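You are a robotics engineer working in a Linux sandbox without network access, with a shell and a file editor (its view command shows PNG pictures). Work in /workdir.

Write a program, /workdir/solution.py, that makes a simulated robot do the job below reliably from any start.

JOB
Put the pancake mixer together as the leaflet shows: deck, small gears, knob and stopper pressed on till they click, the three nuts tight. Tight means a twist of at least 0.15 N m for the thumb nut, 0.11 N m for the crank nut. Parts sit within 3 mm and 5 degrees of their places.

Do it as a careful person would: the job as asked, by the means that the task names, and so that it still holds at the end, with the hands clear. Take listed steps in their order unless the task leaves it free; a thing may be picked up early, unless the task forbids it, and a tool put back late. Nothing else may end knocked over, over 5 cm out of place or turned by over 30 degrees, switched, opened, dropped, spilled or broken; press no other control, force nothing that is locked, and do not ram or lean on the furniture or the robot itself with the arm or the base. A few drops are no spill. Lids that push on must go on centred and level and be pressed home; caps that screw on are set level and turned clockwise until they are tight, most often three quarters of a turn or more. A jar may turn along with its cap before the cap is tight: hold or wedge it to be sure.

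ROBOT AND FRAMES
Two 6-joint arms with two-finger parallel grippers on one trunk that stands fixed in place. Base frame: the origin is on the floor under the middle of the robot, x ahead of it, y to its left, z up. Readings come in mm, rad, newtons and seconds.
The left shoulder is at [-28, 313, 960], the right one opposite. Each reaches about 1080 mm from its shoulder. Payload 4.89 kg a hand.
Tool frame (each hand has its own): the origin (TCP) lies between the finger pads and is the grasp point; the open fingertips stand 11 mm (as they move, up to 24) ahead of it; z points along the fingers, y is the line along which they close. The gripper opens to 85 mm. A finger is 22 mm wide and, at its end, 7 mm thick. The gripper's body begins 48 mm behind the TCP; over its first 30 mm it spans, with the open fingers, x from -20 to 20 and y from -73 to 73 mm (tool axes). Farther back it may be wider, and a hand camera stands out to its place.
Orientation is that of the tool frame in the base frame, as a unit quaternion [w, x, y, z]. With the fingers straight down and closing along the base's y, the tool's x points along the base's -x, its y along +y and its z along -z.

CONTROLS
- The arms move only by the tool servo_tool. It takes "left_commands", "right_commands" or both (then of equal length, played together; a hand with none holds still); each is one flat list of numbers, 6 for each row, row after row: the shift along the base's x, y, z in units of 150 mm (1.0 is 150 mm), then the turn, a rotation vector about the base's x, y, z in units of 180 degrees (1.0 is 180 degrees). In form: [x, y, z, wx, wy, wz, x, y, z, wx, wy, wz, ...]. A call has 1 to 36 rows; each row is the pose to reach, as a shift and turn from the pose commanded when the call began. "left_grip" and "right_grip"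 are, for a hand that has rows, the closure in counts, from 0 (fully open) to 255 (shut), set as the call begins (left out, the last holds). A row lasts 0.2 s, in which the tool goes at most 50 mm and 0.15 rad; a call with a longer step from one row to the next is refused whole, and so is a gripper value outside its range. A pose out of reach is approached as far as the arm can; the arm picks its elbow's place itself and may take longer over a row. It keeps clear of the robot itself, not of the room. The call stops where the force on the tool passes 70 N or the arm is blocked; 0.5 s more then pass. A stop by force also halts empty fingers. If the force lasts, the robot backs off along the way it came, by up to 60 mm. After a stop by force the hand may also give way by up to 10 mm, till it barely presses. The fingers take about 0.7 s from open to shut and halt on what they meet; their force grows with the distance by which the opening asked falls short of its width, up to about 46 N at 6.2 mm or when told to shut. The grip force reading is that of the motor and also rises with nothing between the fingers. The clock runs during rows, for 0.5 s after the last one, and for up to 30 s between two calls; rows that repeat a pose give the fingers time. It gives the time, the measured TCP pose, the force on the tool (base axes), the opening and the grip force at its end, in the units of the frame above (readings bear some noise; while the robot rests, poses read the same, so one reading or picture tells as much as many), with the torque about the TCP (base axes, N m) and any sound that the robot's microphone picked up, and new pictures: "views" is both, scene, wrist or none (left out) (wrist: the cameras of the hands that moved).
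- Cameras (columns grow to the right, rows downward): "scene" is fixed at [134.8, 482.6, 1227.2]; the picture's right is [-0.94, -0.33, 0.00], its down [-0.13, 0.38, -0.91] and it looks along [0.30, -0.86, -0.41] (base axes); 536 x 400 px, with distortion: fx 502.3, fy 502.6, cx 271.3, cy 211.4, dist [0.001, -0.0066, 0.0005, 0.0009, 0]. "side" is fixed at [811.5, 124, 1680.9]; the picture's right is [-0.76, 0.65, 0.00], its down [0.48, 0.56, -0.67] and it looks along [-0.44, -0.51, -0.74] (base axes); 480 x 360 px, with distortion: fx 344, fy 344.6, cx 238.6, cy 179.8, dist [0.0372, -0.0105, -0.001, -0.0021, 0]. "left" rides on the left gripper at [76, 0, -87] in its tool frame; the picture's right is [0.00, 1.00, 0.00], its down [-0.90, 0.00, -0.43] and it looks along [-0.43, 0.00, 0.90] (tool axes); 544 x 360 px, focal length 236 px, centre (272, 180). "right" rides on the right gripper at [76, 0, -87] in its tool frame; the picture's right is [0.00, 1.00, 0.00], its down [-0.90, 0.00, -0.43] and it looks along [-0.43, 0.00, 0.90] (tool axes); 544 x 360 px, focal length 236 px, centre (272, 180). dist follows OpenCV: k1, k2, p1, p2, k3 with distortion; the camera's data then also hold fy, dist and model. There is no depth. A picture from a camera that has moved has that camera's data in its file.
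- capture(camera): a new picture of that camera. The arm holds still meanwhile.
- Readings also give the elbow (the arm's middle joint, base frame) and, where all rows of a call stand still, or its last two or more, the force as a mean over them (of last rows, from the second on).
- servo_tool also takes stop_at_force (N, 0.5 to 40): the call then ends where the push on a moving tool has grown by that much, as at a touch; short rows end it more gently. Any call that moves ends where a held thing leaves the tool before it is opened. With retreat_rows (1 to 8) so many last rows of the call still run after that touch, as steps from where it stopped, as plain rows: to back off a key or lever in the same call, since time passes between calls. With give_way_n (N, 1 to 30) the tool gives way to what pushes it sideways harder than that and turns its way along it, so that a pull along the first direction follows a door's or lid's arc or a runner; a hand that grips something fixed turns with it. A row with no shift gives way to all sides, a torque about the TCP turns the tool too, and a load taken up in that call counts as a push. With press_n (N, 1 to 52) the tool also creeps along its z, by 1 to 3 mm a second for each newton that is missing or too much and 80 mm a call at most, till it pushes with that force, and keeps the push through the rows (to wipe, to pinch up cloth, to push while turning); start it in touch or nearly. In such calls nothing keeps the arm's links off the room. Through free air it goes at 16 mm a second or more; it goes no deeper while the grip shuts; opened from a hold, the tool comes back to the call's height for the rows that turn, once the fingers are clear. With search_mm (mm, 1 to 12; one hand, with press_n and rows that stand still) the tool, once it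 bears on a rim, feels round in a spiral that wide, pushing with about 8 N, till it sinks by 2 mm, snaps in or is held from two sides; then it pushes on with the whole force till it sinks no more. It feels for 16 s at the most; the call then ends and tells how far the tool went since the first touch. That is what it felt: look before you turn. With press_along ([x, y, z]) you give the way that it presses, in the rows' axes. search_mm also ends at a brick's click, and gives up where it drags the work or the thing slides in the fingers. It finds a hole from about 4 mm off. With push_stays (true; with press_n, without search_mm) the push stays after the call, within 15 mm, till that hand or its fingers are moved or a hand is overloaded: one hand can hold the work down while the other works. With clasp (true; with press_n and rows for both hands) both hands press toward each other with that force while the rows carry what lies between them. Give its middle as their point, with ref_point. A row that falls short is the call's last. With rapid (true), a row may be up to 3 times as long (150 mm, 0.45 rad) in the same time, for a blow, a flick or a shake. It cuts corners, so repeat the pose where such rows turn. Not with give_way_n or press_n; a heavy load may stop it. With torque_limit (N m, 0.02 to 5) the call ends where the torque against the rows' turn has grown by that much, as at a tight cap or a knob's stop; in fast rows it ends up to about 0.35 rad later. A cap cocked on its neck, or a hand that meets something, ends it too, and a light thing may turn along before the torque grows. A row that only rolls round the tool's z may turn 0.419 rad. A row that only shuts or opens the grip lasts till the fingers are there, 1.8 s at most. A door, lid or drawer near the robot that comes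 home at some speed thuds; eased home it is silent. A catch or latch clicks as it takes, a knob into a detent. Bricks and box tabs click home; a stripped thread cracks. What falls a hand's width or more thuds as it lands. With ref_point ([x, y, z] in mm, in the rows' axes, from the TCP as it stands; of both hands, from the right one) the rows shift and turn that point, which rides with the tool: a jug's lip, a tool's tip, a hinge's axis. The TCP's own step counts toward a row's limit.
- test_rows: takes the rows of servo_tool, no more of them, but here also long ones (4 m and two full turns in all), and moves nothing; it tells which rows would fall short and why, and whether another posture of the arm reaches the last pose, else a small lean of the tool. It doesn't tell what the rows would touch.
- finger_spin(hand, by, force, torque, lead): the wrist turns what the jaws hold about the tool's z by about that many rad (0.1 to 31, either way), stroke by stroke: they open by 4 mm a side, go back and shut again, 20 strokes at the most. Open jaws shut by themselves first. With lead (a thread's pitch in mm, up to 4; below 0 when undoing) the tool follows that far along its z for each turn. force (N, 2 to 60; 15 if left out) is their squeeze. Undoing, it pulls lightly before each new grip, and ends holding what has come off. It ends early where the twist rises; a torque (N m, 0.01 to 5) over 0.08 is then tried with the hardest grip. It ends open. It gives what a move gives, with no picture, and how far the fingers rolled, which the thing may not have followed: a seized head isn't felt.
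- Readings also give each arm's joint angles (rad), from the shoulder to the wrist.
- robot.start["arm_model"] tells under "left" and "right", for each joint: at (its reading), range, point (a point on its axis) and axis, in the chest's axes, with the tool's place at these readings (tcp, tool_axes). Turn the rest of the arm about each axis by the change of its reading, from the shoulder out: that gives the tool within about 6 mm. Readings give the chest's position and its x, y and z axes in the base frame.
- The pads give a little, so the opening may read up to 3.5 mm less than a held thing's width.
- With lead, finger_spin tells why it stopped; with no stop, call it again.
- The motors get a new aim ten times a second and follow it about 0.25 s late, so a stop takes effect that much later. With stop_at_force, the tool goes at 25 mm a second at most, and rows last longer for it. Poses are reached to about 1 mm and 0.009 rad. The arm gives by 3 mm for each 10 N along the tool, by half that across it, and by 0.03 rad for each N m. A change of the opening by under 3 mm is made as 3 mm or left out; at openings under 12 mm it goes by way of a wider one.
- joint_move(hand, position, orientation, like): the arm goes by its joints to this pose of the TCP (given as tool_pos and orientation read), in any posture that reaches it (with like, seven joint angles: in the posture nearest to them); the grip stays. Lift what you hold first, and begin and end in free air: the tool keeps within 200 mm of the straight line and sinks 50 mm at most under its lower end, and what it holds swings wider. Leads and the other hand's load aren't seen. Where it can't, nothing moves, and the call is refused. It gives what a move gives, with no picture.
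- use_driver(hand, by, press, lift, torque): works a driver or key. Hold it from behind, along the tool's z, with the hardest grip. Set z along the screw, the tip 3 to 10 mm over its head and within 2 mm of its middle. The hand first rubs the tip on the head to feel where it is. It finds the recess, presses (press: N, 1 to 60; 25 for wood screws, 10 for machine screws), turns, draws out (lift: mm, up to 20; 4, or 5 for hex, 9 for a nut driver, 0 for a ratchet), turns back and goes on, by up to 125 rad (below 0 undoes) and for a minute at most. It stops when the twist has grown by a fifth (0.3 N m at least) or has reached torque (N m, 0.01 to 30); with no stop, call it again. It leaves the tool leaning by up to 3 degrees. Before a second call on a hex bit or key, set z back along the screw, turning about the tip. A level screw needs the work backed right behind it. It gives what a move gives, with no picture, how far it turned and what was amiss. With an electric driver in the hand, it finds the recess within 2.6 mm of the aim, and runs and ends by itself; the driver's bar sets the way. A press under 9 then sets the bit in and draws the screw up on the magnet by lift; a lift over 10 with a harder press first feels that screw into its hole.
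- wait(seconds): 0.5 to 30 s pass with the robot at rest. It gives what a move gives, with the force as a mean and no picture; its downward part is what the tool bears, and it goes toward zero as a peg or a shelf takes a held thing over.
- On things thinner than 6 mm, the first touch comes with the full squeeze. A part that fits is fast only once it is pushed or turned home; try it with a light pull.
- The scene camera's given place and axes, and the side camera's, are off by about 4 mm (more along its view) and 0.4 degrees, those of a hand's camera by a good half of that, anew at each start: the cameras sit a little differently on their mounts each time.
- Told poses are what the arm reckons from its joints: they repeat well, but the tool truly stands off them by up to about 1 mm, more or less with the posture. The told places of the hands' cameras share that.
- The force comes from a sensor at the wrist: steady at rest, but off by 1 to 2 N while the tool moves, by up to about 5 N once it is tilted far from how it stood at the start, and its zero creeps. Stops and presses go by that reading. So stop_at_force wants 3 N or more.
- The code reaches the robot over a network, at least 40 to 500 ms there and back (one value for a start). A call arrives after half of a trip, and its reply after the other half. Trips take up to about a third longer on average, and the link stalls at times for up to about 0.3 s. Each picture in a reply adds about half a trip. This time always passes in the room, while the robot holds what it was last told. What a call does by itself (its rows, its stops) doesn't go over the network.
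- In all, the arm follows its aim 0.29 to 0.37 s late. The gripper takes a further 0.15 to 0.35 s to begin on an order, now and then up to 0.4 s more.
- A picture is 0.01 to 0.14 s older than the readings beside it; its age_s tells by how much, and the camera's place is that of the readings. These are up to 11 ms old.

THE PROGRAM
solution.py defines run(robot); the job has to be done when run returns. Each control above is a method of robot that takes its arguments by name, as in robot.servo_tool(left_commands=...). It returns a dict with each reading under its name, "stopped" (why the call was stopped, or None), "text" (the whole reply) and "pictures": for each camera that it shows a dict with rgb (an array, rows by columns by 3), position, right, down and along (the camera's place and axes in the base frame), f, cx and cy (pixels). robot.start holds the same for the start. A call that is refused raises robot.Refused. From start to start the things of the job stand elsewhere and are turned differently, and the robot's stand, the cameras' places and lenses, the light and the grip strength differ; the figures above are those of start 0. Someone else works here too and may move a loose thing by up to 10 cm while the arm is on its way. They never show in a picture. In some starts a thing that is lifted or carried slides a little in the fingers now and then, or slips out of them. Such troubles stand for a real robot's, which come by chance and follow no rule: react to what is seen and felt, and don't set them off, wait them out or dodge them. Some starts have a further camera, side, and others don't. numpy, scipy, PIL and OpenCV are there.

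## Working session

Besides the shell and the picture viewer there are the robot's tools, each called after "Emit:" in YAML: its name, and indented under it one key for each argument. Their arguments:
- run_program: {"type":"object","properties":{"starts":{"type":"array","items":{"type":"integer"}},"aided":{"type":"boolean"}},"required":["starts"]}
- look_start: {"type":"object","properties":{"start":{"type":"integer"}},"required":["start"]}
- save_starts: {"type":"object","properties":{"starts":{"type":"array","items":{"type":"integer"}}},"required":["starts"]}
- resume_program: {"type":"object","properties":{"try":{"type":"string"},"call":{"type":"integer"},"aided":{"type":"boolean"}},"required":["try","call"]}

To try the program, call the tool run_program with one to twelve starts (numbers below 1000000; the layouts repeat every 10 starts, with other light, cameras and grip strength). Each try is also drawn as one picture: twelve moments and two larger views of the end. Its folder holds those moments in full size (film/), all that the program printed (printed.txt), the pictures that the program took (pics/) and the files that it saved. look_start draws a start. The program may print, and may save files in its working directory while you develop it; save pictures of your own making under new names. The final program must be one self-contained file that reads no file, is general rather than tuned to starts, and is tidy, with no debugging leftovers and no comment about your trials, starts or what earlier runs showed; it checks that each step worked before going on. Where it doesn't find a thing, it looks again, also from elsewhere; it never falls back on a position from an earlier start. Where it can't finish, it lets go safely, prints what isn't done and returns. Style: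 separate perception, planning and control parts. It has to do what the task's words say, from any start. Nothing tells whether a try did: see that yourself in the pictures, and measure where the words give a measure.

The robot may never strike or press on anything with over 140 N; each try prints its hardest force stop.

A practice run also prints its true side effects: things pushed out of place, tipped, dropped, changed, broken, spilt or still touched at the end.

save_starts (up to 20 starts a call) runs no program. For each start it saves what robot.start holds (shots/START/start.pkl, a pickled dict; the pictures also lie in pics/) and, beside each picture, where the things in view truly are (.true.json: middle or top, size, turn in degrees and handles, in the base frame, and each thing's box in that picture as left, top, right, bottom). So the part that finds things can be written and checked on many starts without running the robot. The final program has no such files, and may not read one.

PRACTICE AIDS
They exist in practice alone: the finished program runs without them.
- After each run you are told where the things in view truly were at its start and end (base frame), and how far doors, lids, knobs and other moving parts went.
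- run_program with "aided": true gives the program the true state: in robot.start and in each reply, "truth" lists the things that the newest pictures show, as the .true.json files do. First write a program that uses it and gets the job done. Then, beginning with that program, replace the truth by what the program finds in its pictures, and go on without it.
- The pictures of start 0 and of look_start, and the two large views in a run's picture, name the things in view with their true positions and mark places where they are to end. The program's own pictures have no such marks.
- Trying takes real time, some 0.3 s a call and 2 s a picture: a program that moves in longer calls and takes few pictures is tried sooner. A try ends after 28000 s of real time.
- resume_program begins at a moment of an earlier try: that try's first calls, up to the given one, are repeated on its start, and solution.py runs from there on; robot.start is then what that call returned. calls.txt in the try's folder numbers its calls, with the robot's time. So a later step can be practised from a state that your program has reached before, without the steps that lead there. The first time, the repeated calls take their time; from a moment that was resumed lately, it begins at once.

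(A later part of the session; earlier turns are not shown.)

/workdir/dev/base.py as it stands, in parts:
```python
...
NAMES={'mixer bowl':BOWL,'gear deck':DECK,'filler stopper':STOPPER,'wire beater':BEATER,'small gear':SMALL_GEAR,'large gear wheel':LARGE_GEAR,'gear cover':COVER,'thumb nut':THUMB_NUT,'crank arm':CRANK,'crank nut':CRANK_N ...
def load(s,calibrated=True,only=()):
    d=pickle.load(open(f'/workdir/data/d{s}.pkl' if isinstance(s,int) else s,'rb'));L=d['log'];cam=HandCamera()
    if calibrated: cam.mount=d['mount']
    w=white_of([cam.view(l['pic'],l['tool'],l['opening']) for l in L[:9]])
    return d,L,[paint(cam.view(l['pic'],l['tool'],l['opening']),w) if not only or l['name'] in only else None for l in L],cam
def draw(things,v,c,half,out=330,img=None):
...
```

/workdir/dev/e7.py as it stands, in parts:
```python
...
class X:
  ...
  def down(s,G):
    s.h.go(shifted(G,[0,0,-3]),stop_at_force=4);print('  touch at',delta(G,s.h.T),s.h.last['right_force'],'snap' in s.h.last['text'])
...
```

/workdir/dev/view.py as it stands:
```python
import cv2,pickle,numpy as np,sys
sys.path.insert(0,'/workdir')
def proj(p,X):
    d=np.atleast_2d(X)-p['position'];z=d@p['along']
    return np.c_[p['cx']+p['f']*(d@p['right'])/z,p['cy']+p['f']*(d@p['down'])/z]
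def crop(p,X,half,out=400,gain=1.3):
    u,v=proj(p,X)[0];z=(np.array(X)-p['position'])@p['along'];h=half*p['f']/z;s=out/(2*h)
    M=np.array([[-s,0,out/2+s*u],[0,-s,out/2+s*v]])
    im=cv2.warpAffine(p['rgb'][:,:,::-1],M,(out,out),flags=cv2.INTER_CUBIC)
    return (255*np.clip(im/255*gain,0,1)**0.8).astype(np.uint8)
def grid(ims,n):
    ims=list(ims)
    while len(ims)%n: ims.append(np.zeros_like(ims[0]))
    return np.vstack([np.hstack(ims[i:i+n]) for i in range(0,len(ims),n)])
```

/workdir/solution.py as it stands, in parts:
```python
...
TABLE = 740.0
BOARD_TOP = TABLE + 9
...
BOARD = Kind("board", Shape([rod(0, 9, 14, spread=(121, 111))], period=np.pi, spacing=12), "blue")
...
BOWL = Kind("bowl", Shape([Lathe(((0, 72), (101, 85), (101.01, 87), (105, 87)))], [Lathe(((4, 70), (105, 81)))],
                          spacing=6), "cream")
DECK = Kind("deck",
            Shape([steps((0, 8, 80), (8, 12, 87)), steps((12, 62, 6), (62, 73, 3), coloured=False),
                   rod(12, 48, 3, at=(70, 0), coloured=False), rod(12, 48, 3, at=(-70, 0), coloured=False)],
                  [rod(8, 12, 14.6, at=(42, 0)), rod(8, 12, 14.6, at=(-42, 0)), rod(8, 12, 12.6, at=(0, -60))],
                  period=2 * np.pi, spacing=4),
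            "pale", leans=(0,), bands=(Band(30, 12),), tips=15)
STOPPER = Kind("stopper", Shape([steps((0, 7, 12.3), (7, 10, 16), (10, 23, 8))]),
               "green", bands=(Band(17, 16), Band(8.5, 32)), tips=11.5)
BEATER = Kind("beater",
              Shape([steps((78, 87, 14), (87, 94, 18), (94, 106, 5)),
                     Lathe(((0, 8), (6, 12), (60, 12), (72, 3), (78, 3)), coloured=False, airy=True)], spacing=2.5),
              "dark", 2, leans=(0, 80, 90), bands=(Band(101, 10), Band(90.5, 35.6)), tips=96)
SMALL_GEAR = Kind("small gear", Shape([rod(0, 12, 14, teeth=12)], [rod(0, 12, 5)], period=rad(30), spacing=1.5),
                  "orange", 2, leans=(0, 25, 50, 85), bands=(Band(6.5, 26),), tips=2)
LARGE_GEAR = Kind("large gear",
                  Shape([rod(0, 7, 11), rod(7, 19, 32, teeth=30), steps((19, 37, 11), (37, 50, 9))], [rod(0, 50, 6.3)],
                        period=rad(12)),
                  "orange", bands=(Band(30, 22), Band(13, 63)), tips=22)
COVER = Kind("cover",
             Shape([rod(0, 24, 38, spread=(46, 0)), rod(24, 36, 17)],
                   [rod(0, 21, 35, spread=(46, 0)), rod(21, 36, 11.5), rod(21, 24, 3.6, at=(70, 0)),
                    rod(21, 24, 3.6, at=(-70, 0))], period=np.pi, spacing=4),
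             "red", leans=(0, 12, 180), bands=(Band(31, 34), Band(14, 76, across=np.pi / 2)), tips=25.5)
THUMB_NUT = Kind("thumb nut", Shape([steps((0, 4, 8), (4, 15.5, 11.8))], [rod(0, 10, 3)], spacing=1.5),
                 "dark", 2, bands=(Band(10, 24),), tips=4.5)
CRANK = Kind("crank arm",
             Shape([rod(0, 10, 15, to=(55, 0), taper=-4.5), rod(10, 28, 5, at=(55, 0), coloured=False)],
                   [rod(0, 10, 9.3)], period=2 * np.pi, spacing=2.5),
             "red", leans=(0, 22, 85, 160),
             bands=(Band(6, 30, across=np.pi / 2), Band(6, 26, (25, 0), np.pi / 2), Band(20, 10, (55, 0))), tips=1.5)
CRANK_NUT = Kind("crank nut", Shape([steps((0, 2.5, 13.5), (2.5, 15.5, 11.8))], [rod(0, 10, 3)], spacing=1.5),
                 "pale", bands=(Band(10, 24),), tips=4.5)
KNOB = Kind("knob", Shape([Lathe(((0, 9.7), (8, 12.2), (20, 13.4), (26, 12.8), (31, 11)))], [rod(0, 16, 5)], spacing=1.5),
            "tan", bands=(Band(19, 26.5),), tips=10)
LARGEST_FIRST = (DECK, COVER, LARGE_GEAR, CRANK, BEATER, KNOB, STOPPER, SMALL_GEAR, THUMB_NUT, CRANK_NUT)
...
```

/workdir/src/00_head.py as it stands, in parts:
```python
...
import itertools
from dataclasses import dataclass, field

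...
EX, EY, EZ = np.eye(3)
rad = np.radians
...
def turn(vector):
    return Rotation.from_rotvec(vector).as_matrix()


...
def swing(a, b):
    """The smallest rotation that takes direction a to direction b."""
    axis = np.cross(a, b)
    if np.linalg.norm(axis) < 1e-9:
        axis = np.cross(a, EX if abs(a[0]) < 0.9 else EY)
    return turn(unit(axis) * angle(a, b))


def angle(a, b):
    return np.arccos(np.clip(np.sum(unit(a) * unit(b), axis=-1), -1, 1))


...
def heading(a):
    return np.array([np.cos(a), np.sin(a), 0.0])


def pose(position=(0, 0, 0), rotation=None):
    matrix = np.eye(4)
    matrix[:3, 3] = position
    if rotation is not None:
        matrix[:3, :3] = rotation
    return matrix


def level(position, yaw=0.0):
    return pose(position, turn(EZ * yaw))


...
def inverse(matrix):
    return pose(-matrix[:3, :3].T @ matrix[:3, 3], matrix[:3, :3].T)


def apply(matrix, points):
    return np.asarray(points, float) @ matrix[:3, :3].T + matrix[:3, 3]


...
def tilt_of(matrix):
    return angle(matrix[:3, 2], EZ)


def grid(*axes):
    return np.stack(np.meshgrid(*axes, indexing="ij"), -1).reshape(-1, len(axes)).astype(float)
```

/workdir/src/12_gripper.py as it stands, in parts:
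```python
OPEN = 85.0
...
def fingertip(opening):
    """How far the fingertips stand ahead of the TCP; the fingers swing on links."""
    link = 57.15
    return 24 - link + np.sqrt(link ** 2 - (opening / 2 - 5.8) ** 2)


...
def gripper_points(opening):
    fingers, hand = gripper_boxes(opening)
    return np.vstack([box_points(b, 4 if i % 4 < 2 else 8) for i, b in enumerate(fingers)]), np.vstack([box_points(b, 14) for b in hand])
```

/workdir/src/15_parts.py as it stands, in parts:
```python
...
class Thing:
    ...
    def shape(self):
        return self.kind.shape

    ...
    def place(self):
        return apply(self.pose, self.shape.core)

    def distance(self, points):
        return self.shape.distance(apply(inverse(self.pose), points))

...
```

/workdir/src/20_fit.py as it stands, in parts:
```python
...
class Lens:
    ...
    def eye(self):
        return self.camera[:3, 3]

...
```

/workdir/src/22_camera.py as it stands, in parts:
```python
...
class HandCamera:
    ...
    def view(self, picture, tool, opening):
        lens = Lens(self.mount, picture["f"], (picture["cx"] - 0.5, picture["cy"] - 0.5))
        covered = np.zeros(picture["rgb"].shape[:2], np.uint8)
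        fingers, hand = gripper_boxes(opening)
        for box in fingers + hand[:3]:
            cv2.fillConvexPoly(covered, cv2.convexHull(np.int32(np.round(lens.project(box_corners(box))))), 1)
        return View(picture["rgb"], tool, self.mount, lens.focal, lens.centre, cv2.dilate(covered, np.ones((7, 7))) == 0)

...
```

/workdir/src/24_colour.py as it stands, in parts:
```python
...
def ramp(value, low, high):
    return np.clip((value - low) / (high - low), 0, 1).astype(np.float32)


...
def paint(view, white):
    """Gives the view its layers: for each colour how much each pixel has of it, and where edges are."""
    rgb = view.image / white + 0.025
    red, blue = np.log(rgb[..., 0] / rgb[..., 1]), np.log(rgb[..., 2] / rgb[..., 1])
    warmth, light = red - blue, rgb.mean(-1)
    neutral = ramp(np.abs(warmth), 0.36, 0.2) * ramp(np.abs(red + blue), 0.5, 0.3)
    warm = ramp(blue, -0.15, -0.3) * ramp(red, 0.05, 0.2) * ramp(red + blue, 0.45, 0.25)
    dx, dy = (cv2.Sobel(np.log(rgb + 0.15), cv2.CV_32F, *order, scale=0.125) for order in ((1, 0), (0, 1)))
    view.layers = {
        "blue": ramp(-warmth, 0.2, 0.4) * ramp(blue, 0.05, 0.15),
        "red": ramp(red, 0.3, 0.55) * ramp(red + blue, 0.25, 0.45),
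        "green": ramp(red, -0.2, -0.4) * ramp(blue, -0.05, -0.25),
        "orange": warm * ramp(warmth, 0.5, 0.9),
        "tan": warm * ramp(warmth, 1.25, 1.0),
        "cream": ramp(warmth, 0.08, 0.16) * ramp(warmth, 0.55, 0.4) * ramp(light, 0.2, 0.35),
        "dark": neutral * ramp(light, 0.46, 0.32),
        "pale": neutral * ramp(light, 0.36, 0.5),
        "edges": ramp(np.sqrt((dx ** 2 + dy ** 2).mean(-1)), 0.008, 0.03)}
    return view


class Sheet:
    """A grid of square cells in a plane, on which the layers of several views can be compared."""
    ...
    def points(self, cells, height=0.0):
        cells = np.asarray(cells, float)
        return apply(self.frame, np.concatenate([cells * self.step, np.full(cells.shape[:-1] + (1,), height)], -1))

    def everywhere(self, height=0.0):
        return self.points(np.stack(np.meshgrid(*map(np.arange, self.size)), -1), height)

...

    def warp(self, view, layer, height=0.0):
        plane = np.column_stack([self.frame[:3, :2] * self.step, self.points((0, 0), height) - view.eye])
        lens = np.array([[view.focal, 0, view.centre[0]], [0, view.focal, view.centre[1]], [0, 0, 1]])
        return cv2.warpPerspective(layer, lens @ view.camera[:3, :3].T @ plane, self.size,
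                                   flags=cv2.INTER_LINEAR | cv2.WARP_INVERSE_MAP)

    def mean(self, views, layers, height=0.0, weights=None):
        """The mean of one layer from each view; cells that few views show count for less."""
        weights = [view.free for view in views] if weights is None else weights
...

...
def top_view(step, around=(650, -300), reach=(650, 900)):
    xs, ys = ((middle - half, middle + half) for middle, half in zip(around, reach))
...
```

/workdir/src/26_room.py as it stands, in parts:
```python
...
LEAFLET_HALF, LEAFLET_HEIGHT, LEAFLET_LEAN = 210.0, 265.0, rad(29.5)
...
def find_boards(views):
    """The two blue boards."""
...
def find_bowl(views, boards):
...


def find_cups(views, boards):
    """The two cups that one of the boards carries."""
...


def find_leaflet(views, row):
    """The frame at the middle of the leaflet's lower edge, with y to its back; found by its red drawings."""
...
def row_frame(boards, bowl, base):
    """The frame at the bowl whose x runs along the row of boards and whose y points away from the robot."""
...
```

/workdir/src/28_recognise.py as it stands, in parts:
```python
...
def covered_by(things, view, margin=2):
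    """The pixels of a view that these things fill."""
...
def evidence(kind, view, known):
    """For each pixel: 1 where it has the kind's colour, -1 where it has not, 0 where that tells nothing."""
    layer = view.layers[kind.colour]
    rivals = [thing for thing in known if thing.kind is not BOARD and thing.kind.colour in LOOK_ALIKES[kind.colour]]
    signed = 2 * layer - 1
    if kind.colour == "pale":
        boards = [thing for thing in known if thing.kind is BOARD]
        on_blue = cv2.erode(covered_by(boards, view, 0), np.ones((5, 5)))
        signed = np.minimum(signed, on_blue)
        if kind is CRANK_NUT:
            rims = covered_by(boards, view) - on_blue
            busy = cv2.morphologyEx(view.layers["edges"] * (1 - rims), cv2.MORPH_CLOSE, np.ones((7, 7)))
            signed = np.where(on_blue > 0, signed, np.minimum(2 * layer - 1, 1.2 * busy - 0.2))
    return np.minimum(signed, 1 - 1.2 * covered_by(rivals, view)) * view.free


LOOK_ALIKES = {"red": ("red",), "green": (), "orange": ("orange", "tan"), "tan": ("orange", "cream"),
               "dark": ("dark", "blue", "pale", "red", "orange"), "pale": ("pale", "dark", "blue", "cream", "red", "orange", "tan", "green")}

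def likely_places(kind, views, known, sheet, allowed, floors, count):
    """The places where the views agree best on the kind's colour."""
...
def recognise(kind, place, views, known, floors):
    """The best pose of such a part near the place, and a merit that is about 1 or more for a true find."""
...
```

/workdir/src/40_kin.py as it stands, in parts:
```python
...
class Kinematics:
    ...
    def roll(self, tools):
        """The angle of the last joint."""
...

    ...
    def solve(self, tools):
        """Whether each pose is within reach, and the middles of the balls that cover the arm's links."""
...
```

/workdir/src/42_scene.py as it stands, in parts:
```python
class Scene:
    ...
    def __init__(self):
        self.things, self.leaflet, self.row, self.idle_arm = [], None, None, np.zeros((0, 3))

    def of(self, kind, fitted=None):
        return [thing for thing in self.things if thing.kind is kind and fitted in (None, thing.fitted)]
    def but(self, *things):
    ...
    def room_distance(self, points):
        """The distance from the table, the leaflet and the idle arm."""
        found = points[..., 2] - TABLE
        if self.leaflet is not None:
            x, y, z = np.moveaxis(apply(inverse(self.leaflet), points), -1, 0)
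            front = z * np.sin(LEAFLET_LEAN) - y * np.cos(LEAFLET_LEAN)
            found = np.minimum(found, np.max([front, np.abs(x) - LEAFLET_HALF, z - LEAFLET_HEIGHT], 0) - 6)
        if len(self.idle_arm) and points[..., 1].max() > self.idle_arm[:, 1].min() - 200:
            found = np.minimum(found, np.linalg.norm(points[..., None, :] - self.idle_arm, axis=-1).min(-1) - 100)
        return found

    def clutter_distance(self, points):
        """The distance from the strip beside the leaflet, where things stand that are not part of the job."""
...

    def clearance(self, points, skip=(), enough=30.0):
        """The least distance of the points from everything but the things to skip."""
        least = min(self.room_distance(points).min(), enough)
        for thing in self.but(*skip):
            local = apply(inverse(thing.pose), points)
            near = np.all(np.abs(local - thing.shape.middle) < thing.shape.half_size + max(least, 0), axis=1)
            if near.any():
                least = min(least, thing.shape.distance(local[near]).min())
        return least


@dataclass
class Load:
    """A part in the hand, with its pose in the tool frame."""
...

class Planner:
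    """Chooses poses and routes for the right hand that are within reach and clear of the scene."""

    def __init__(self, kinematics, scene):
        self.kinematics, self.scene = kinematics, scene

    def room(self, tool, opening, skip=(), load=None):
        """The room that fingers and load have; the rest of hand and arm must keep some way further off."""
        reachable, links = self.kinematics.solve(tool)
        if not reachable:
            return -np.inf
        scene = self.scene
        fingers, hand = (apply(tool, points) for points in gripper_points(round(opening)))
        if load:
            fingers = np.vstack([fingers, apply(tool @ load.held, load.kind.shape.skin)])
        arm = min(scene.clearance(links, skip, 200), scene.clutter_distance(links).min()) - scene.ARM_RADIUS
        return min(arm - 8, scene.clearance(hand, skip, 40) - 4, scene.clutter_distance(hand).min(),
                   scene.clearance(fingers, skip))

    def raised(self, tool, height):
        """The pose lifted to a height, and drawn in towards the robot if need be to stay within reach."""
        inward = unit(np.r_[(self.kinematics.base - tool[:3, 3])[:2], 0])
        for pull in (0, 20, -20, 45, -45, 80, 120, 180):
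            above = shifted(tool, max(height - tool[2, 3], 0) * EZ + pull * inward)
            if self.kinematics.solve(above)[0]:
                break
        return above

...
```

View /workdir/tmp/tops.png

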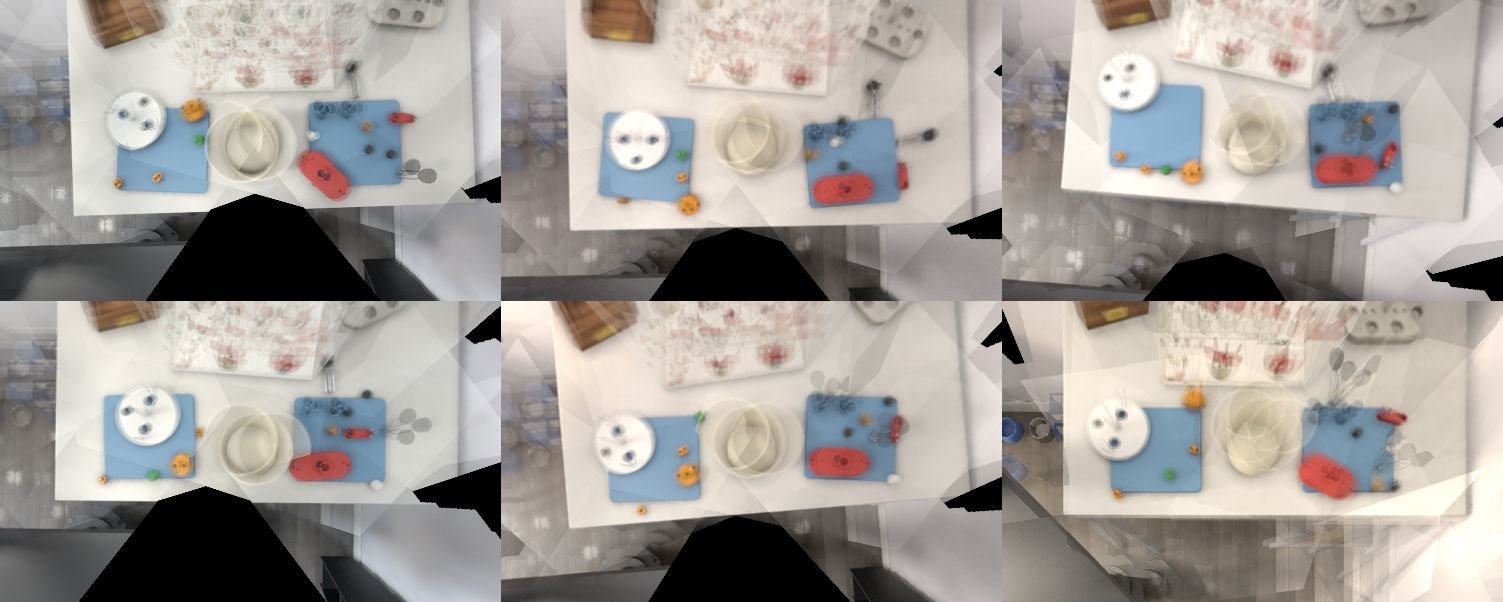

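```bash
cd /workdir && python3 - <<'EOF'
import re
def sub(f,a,b,n=1):
    s=open(f).read(); assert a in s,(f,a); open(f,'w').write(s.replace(a,b,n))
sub('src/24_colour.py','''        "pale": neutral * ramp(light, 0.36, 0.5),
''','''        "pale": neutral * ramp(light, 0.36, 0.5),
        "white": ramp(light, 0.6, 0.75),
''')
sub('src/24_colour.py','''    def warp(self, view, layer, height=0.0):
        plane = np.column_stack([self.frame[:3, :2] * self.step, self.points((0, 0), height) - view.eye])
        lens = np.array([[view.focal, 0, view.centre[0]], [0, view.focal, view.centre[1]], [0, 0, 1]])
        return cv2.warpPerspective(layer, lens @ view.camera[:3, :3].T @ plane, self.size,
                                   flags=cv2.INTER_LINEAR | cv2.WARP_INVERSE_MAP)
''','''    def homography(self, view, height=0.0):
        plane = np.column_stack([self.frame[:3, :2] * self.step, self.points((0, 0), height) - view.eye])
        lens = np.array([[view.focal, 0, view.centre[0]], [0, view.focal, view.centre[1]], [0, 0, 1]])
        return lens @ view.camera[:3, :3].T @ plane

    def warp(self, view, layer, height=0.0):
        """A layer of the view, laid out on the sheet."""
        return cv2.warpPerspective(layer, self.homography(view, height), self.size,
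                                   flags=cv2.INTER_LINEAR | cv2.WARP_INVERSE_MAP)

    def as_seen(self, view, image):
        """An image on the sheet, as the view would show it."""
        return cv2.warpPerspective(np.float32(image), self.homography(view), view.free.shape[::-1])
''')
open('src/26_room.py','a').write('''

class Backdrop:
    """Tells where a picture shows the room or the leaflet, against which dull colours mean nothing."""

    def __init__(self, views, row, leaflet):
        self.table = top_view(5, row[:3, 3], (800, 800))
        top = np.uint8(self.table.mean(views, [np.maximum(v.layers["white"], v.layers["blue"]) for v in views]) > 0.5)
        top = cv2.morphologyEx(top, cv2.MORPH_OPEN, np.ones((3, 3)))
        top = cv2.morphologyEx(top, cv2.MORPH_CLOSE, cv2.getStructuringElement(cv2.MORPH_ELLIPSE, (19, 19)))
        outline = max(cv2.findContours(top, cv2.RETR_EXTERNAL, cv2.CHAIN_APPROX_SIMPLE)[0], key=cv2.contourArea)
        self.top = cv2.erode(cv2.fillPoly(0 * top, [outline], 1), np.ones((3, 3)))
        self.leaflet = Sheet(leaflet @ pose(rotation=turn(EX * (np.pi / 2 - LEAFLET_LEAN))),
                             (-LEAFLET_HALF - 20, LEAFLET_HALF + 20), (-15, 320), 5)

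    def mark(self, view):
        view.layers["room"] = 1 - self.table.as_seen(view, self.top)
        view.layers["leaflet"] = self.leaflet.as_seen(view, np.ones(self.leaflet.size[::-1]))
        return view
''')
sub('src/28_recognise.py','''    return np.minimum(signed, 1 - 1.2 * covered_by(rivals, view)) * view.free
''','''    doubt = np.max([covered_by(rivals, view)] + [view.layers[name] for name in BACKDROPS.get(kind.colour, ())], axis=0)
    return np.minimum(signed, 1 - 1.2 * doubt) * view.free
''')
sub('src/28_recognise.py','''LOOK_ALIKES = {''','''BACKDROPS = {"dark": ("room",), "pale": ("room", "leaflet")}
LOOK_ALIKES = {''')
sub('src/28_recognise.py','''"dark": ("dark", "blue", "pale"''','''"dark": ("dark", "pale"''')
EOF
cat > dev/t9.py <<'EOF'
from base import *
ims=[]
for s in map(int,sys.argv[1:]):
    d,L,vs,cam=load(s,True,('survey','deck','board'));bv=[v for v in vs if v];T0=time.time();sv=vs[:9]
    boards=find_boards(sv);bowl=find_bowl(sv,boards);row=row_frame(boards,bowl,np.array([60,-420,960]));lf=find_leaflet(sv,row)
    bd=Backdrop(sv,row,lf);[bd.mark(v) for v in bv]
    known=boards+[bowl]+find_cups(bv,boards);print('==',s)
    sheet=top_view(3,bowl.place,(560,660));P=sheet.everywhere();q=apply(inverse(lf),P)
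    allowed=(np.min([b.distance(P) for b in boards],0)<140)&~((np.abs(q[...,0])<215)&(q[...,1]>-5));out=[]
    for kind in LARGEST_FIRST:
        for n in range(kind.count):
            t0=time.time();pl=likely_places(kind,bv,known,sheet,allowed,(745,),5);res=[]
            pl=[p for p in pl if min(t.distance(p) for t in known if t.kind is not BOARD)>3]
            for p in pl:
                res.append(recognise(kind,p,bv,known,(TABLE,BOARD_TOP)))
                if res[-1][1]>.75: break
            if not res or max(r[1] for r in res)<-9: print(kind.name,'NONE',pl);continue
            t,m=max(res,key=lambda r:r[1]);known.append(t);mid=apply(t.pose,t.shape.middle)
            u=min([u for u in d['things'] if NAMES.get(u['name']) is kind],key=lambda u:np.linalg.norm(mid-u['centre']))
            e=mid-u['centre'];tl=np.degrees(tilt_of(t.pose));bad=np.linalg.norm(e)>5 or abs(tl-u['tilt'])>20 and kind is not SMALL_GEAR
            false=[r[1] for r in res if r[0] and min(np.linalg.norm(apply(r[0].pose,t.shape.middle)-a['centre']) for a in d['things'] if NAMES.get(a['name']) is kind)>15]
            if m<.85 or false: out.append('%s %.2f%s'%(kind.name[:7],m,'/%.2f'%max(false) if false else ''))
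            if bad: print('%-11s'%kind.name,e.round(0),'tilt %.0f/%d'%(tl,u['tilt']),np.array([r[1] for r in res]),np.round(pl).tolist(),'%.1fs'%(time.time()-t0))
    print('  ',', '.join(out),'%.0fs'%(time.time()-T0))
EOF
cd dev && export OMP_NUM_THREADS=1; (python3 t9.py 0 1 2 3 4 > ../tmp/a.txt 2>&1 &  python3 t9.py 5 6 7 8 9 > ../tmp/b.txt 2>&1; wait); cat ../tmp/a.txt ../tmp/b.txt
```

```text
== 0
    27s
== 1
   crank n 0.86/0.52 34s
== 2
beater      [-12. -64.  -1.] tilt 86/87 [ 0.7   0.7  -0.12 -0.11  0.71] [[556.0, -988.0, 760.0], [706.0, -826.0, 760.0], [472.0, -736.0, 760.0], [604.0, -736.0, 760.0], [532.0, -913.0, 837.0]] 3.8s
   large g 0.79, beater 0.71/0.71, beater 0.70/-0.11, thumb n 0.80 34s
== 3
    29s
== 4
   crank n 0.85 29s
== 5
large gear  [ 6.  1. -4.] tilt 0/21 [0.78] [[520.0, -309.0, 770.0], [556.0, -96.0, 770.0], [526.0, -177.0, 770.0], [709.0, -810.0, 770.0], [916.0, -99.0, 770.0]] 2.6s
   large g 0.78, beater 0.81, small g 0.83, crank n 0.76/0.14 34s
== 6
   small g 0.63, thumb n 0.84, crank n 0.81 29s
== 7
crank nut   [1. 2. 2.] tilt 13/35 [0.79] [[338.0, -912.0, 753.0], [359.0, -915.0, 753.0], [305.0, -219.0, 753.0], [332.0, -891.0, 753.0], [413.0, -909.0, 753.0]] 2.3s
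   crank n 0.79 28s
== 8
   beater 0.85/0.00 31s
== 9
   crank n 0.95/0.34 32s
```

```bash
cd /workdir && python3 - <<'EOF'
def sub(f,a,b,n=1):
    s=open(f).read(); assert a in s,(f,a); open(f,'w').write(s.replace(a,b,n))
# scene: gaps per thing, ceiling, assembly
s=open('src/42_scene.py').read()
a=s.index('    def clearance(self');b=s.index('@dataclass\nclass Load')
s=s[:a]+'''    def gaps(self, points, skip=(), enough=30.0):
        """How far the points are from each thing that comes nearer than enough."""
        for thing in self.but(*skip):
            local = apply(inverse(thing.pose), points)
            near = np.all(np.abs(local - thing.shape.middle) < thing.shape.half_size + enough, axis=1)
            if near.any():
                yield thing, thing.shape.distance(local[near]).min()

    def clearance(self, points, skip=(), enough=30.0):
        """The least distance of the points from everything but the things to skip."""
        return min([self.room_distance(points).min(), enough] + [gap for _, gap in self.gaps(points, skip, enough)])

    def may_hold_parts(self, points):
        """Which places lie near the boards and in front of the leaflet."""
        x, y, _ = np.moveaxis(apply(inverse(self.leaflet), points), -1, 0)
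        near = np.min([board.distance(points) for board in self.of(BOARD)], axis=0) < 260
        return near & ((np.abs(x) > LEAFLET_HALF) | (y < 10)) & (self.clutter_distance(points) > -40)

    def assembly(self):
        return [thing for thing in self.things if thing.fitted]

    def move_assembly(self, base, placed):
        """Moves all that is fitted together, so that its base comes to the pose."""
        change = placed @ inverse(base.pose)
        for thing in self.assembly():
            thing.pose = change @ thing.pose


'''+s[b:]
s=s.replace('''        self.things, self.leaflet, self.row, self.idle_arm = [], None, None, np.zeros((0, 3))
''','''        self.things, self.leaflet, self.row, self.idle_arm = [], None, None, np.zeros((0, 3))
        self.unexplored = 100.0
''').replace('''        """The distance from the table, the leaflet and the idle arm."""
        found = points[..., 2] - TABLE
''','''        """The distance from the table with its unexplored layer, the leaflet and the idle arm."""
        found = points[..., 2] - TABLE - self.unexplored
''')
a=s.index('@dataclass\nclass Load');b=s.index('class Planner')
s=s[:a]+s[b:]
open('src/42_scene.py','w').write(s)
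EOF
cat > src/17_steps.py <<'EOF'


@dataclass(frozen=True, eq=False)
class Step:
    """One part's way into the mixer. Its seat is given in the frame of the thing that it goes on.

    It is lowered from `entry` above the seat, and has found its hole or peg once it is no higher than `caught`.
    Then it is pressed with the `forces` in turn, till it clicks if it `clicks`, or turned to the `twist` (N m).
    """
    kind: Kind
    on: Kind
    seat: np.ndarray
    entry: float
    caught: float
    forces: tuple = (8,)
    clicks: bool = False
    twist: float = 0.0
    yaws: tuple = tuple(rad(np.arange(0, 360, 15)))


STEPS = (
    Step(DECK, BOWL, level((0, 0, 97.5)), 8, 5, (15, 30, 45), clicks=True),
    Step(STOPPER, DECK, level((0, -60, 5)), 7, 4.5, (15, 30, 45), clicks=True),
    *(Step(BEATER, DECK, level((x, 0, -75)), 87, 10, (8, 14)) for x in (42, -42)),
    *(Step(SMALL_GEAR, DECK, level((x, 0, 20.5)), 11, 6, (15, 30), clicks=True) for x in (42, -42)),
    Step(LARGE_GEAR, DECK, level((0, 0, 12.5)), 61, 4),
    Step(COVER, DECK, level((0, 0, 12.5)), 61, 4, yaws=(0, np.pi)),
    *(Step(THUMB_NUT, DECK, level((x, 0, 37.7)), 11, 9, twist=0.26) for x in (70, -70)),
    Step(CRANK, DECK, level((0, 0, 49.7), np.pi / 2), 24, 4, yaws=(0,)),
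    Step(CRANK_NUT, DECK, level((0, 0, 63)), 11, 9, twist=0.2),
    Step(KNOB, CRANK, level((55, 0, 12)), 16, 11, (15, 30), clicks=True),
)
EOF
cat > src/44_grasp.py <<'EOF'


# ======================================================================================
# Planning: grasps
# ======================================================================================

APPROACH = 45.0


@dataclass
class Load:
    """A part between the pads. `held` is its pose in the tool frame."""
    kind: Kind
    band: Band
    held: np.ndarray
    cost: float = 0.0

    def at(self, tool):
        return Thing(self.kind, tool @ self.held)

    @property
    def pinched(self):
        return np.array([*self.band.at, self.band.height])

    def centre_on(self, held):
        """Takes over a pose in the tool frame, squared up as the closing pads square it up."""
        axis = held[:3, 2]
        rotation = swing(axis, axis * (1, 0, 1)) @ held[:3, :3]
        if self.band.across is not None:
            line = rotation @ heading(self.band.across)
            rotation = swing(line, EY * np.sign(line[1])) @ rotation
        self.held = pose(apply(held, self.pinched) * (1, 0, 1) - rotation @ self.pinched, rotation)


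def grasp(kind, band, bearing, pitch, offset, depth):
    """The pads close along the bearing and reach past the band by depth; the tool is pitched off the part's axis."""
    closing = heading(bearing)
    direction = turn(closing * pitch) @ -EZ
    sideways = np.cross(closing, direction)
    origin = np.array([*band.at, band.height]) - offset * sideways - (fingertip(band.width) - depth) * direction
    cost = 0.5 * abs(np.sin(pitch / 2)) + 0.03 * abs(offset) + 0.12 * max(0, 7 - depth) + 0.25 * kind.bands.index(band)
    return Load(kind, band, inverse(pose(origin, np.column_stack([sideways, closing, direction]))), cost)


def bearings_of(band):
    return rad(np.arange(0, 360, 12)) if band.across is None else (band.across, band.across + np.pi)


@functools.lru_cache(maxsize=None)
def fitting_grasps(kind):
    """The grasps along the part's axis, with which it is fitted."""
    band = kind.bands[0]
    return [grasp(kind, band, bearing, 0.0, 0.0, band.height - kind.tips) for bearing in bearings_of(band)]


@functools.lru_cache(maxsize=None)
def all_grasps(kind):
    """The grasps, pitched ones too, in which the hand touches the part with its pads alone."""
    def leaves_room(load):
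        points = np.vstack(gripper_points(round(load.band.width + 6)))
        return kind.shape.distance(apply(inverse(load.held), points)).min() > 0.8

    found = []
    for band, pitch, offset, depth in itertools.product(kind.bands, rad(np.arange(-165, 181, 15)), (0, -4, 4, -7, 7),
                                                        (3, 4.5, 7, 10, 14)):
        if leaves_room(grasp(kind, band, bearings_of(band)[0], pitch, offset, depth)):
            loads = [grasp(kind, band, bearing, pitch, offset, depth) for bearing in bearings_of(band)]
            found += [load for load in loads if kind.shape.period < 1 or leaves_room(load)]
    return found


@dataclass
class Transfer:
    """How a part is to be held, how far the fingers open for it, and the pose that it is brought to."""
    load: Load
    opening: float
    goal: np.ndarray


class GraspPlanner:
    """Finds a way to hold a part that suits both where it lies and where it is to go."""
    STEEPEST = rad(62)

    def __init__(self, planner):
        self.planner, self.scene, self.kinematics = planner, planner.scene, planner.kinematics

    def crowding(self, tool, width, opening, skip):
        """A cost for closing or opening the fingers here and for drawing them back; infinite if they would touch."""
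        back = tool @ pose((0, 0, -APPROACH))
        if min(self.planner.body_room(place, opening, skip) for place in (tool, back)) < 0:
            return np.inf
        points = np.vstack([apply(tool, gripper_points(round(width))[0])]
                           + [apply(tool @ pose((0, 0, -z)), gripper_points(round(opening))[0]) for z in (0, 20, APPROACH)])
        shares = [gap / (2.5 if thing.kind is BOARD else 8) for thing, gap in self.scene.gaps(points, skip, 8)]
        shares = np.minimum(shares + [self.scene.room_distance(points).min() / 2.5], 1)
        return np.inf if shares.min() < 0.1 else 2 * np.sum((1 - shares) ** 2)

    def posture_costs(self, tools):
        steepness = angle(tools[..., :3, 2], -EZ)
        fine = self.kinematics.solve(tools)[0] & (steepness < self.STEEPEST)
        return np.where(fine, 0.4 * steepness ** 2 + 0.02 * self.kinematics.roll(tools) ** 2, np.inf)

    def transfer(self, thing, loads, goals):
        """The best of the grasps with the best of the goals, or None. Without goals the part stays where it is."""
        grips = np.array([inverse(load.held) for load in loads])
        costs = self.posture_costs(thing.pose @ grips) + [load.cost for load in loads]
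        usable = np.flatnonzero(np.isfinite(costs))
        at_goals = self.posture_costs(np.array(goals) @ grips[usable, None]) if goals else np.zeros((len(usable), 1))
        best, least = None, np.inf
        for row in np.argsort(costs[usable] + at_goals.min(1))[:1500]:
            index = usable[row]
            if costs[index] + at_goals[row].min() >= least:
                break
            load = loads[index]
            for margin, extra in ((14, 0.0), (8, 0.5)):
                opening = min(load.band.width + margin, OPEN)
                cost = costs[index] + extra + self.crowding(thing.pose @ grips[index], load.band.width, opening, [thing])
                for column in np.argsort(at_goals[row]):
                    total = cost + at_goals[row, column]
                    if total < least and goals:
                        total += self.crowding(goals[column] @ grips[index], load.band.width, load.band.width + 8, [thing])
                    if total < least:
                        best, least = Transfer(replace(load), opening, goals[column] if goals else thing.pose), total
        return best

    def resting_places(self, thing):
        """Poses on a free spot of a board in easy reach: upright, or lying if the part is now upside down."""
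        shape, spots = thing.shape, []
        others = [other for other in self.scene.but(thing) if other.kind is not BOARD]
        margin = min(shape.half_size[:2].max() + 10, 60)
        for board in self.scene.of(BOARD):
            points = apply(board.pose, grid(np.linspace(-1, 1, 13) * (135 - margin), np.linspace(-1, 1, 13) * (125 - margin), [9]))
            free = np.min([other.distance(points + up * EZ) for other in others for up in (5, 90)], axis=0)
            reach = np.linalg.norm((points - self.kinematics.base)[:, :2], axis=1)
            merit = (np.minimum(free - shape.half_size[:2].max(), 60) - 0.05 * np.linalg.norm(points - thing.place, axis=1)
                     - 0.3 * np.maximum(np.abs(reach - 560) - 200, 0))
            spots.append((merit.max(), *points[merit.argmax(), :2]))
        lean = turn(EX * np.pi / 2) if tilt_of(thing.pose) > rad(115) else np.eye(3)
        goals = []
        for yaw in rad(np.arange(0, 360, 20)):
            rotation = turn(EZ * yaw) @ lean
            middle = (rotation @ shape.middle)[:2]
            goals.append(pose((*(max(spots)[1:] - middle), BOARD_TOP - (shape.skin @ rotation[2]).min()), rotation))
        return [goal for goal in goals if all(gap > 2 for other, gap in self.scene.gaps(apply(goal, shape.skin), [thing])
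                                              if other.kind is not BOARD)]
EOF
python3 - <<'EOF'
def sub(f,a,b,n=1):
    s=open(f).read(); assert a in s,(f,a); open(f,'w').write(s.replace(a,b,n))
s=open('/workdir/src/42_scene.py').read()
a=s.index('    def room(self');b=s.index('    def raised(')
s=s[:a]+'''    def body_room(self, tool, opening, skip=()):
        """The room that the arm and the hand's body have, beyond a margin."""
        reachable, links = self.kinematics.solve(tool)
        if not reachable:
            return -np.inf
        scene, hand = self.scene, apply(tool, gripper_points(round(opening))[1])
        arm = min(scene.clearance(links, skip, 110), scene.clutter_distance(links).min()) - scene.ARM_RADIUS
        return min(arm - 8, scene.clearance(hand, skip, 40) - 4, scene.clutter_distance(hand).min())

    def room(self, tool, opening, load=None):
        """The room that arm, fingers and load have."""
        points = apply(tool, gripper_points(round(opening))[0])
        if load:
            points = np.vstack([points, apply(tool @ load.held, load.kind.shape.skin)])
        return min(self.body_room(tool, opening), self.scene.clearance(points))

'''+s[b:]
open('/workdir/src/42_scene.py','w').write(s)
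sub('/workdir/src/00_head.py','from dataclasses import dataclass, field','from dataclasses import dataclass, replace')
EOF
cat > dev/t13.py <<'EOF'
from base import *
import os
def flip(t):
    if t.kind is SMALL_GEAR and tilt_of(t.pose)>np.pi/2: t.pose=t.pose@pose((0,0,t.shape.height),turn(EX*np.pi))
    return t
for s in map(int,sys.argv[1:]):
    f=f'/workdir/tmp/scene{s}.pkl';d,L,vs,cam=load(s,True)
    sv=vs[:9];boards=find_boards(sv);bowl=find_bowl(sv,boards);row=row_frame(boards,bowl,np.array([60,-420,960]));lf=find_leaflet(sv,row)
    bd=Backdrop(sv,row,lf);[bd.mark(v) for v in vs];known=boards+[bowl]+find_cups(vs[:24],boards)
    for kind in LARGEST_FIRST:
        idx=[i for i,l in enumerate(L) if NAMES.get(l['name']) is kind]
        for i in range(0,len(idx),3):
            w=[vs[j] for j in idx[i:i+3]];u=L[idx[i]]['thing']
            if not any(a['name']==u['name'] and a['centre']==u['centre'] for a in L[idx[i+2]]['truth']): w=vs[:24]
            sheet=top_view(2,u['centre'],(90,90));P=sheet.everywhere()
            pl=likely_places(kind,w,known,sheet,np.linalg.norm(P[...,:2]-u['centre'][:2],axis=-1)<(65 if kind is BEATER and u['tilt'] else 30),(745,),2 if kind is BEATER else 1)
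            res=[recognise(kind,p,w,known,(TABLE,BOARD_TOP)) for p in pl];res=[r for r in res if r[0]]
            if not res: print(s,kind.name,'NONE');continue
            t,m=max(res,key=lambda r:r[1]);e=apply(t.pose,t.shape.middle)-u['centre'];known.append(flip(t))
            if m<.75 or np.linalg.norm(e)>2.5: print(s,kind.name,e,m,np.degrees(tilt_of(t.pose)),u['tilt'])
    pickle.dump(dict(things=[(t.kind.name,t.pose) for t in known],row=row,leaflet=lf,start=d['start']),open(f,'wb'))
EOF
cd dev && export OMP_NUM_THREADS=1; (python3 t13.py 0 1 2 3 4 > ../tmp/a.txt 2>&1 &  python3 t13.py 5 6 7 8 9 > ../tmp/b.txt 2>&1; wait); cat ../tmp/a.txt ../tmp/b.txt
```

```text
0 beater [ 1.4   0.47 -2.35] 0.9408773244785309 82.59877356200872 86
1 crank nut [-1.08  0.49  0.64] 0.5183247924171341 14.34981994244528 30
2 beater [ 1.17 -1.   -2.43] 0.8400188437670986 84.78660345991406 87
2 beater [ 2.37  1.92 -2.41] 0.8402362553409051 84.12947200723634 86
5 crank nut [0.01 0.16 0.25] 0.4810272446976963 16.63313328451685 30
6 beater [ 1.63 -0.6  -1.96] 0.9126243695849718 84.20252104625894 86
6 small gear [-1.04 -0.31  0.47] 0.5015587284763315 47.013887939771436 35
6 crank nut [-0.26  0.27  0.81] 0.6684929190183619 31.144117546577213 31
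```

```bash
cd /workdir/dev && cat > t14.py <<'EOF'
from base import *
ims=[]
for s in (0,6,8):
    d,L,vs,cam=load(s,True,('wire beater',));sc=pickle.load(open(f'/workdir/tmp/scene{s}.pkl','rb'))
    bs=[Thing(BEATER,p) for n,p in sc['things'] if n=='beater']
    for v,l in zip(vs,L):
        if v and (l['thing']['tilt'] or s==8 and len(ims)<16):
            t=min(bs,key=lambda b:np.linalg.norm(b.place[:2]-l['thing']['centre'][:2]));c=apply(t.pose,t.shape.middle)
            ims+=[draw([],v,c,62,380),draw([t],v,c,62,380)]
cv2.imwrite('/workdir/tmp/b.png',V.grid(ims[:16],4))
EOF
python3 t14.py
```

```text
(no output)
```

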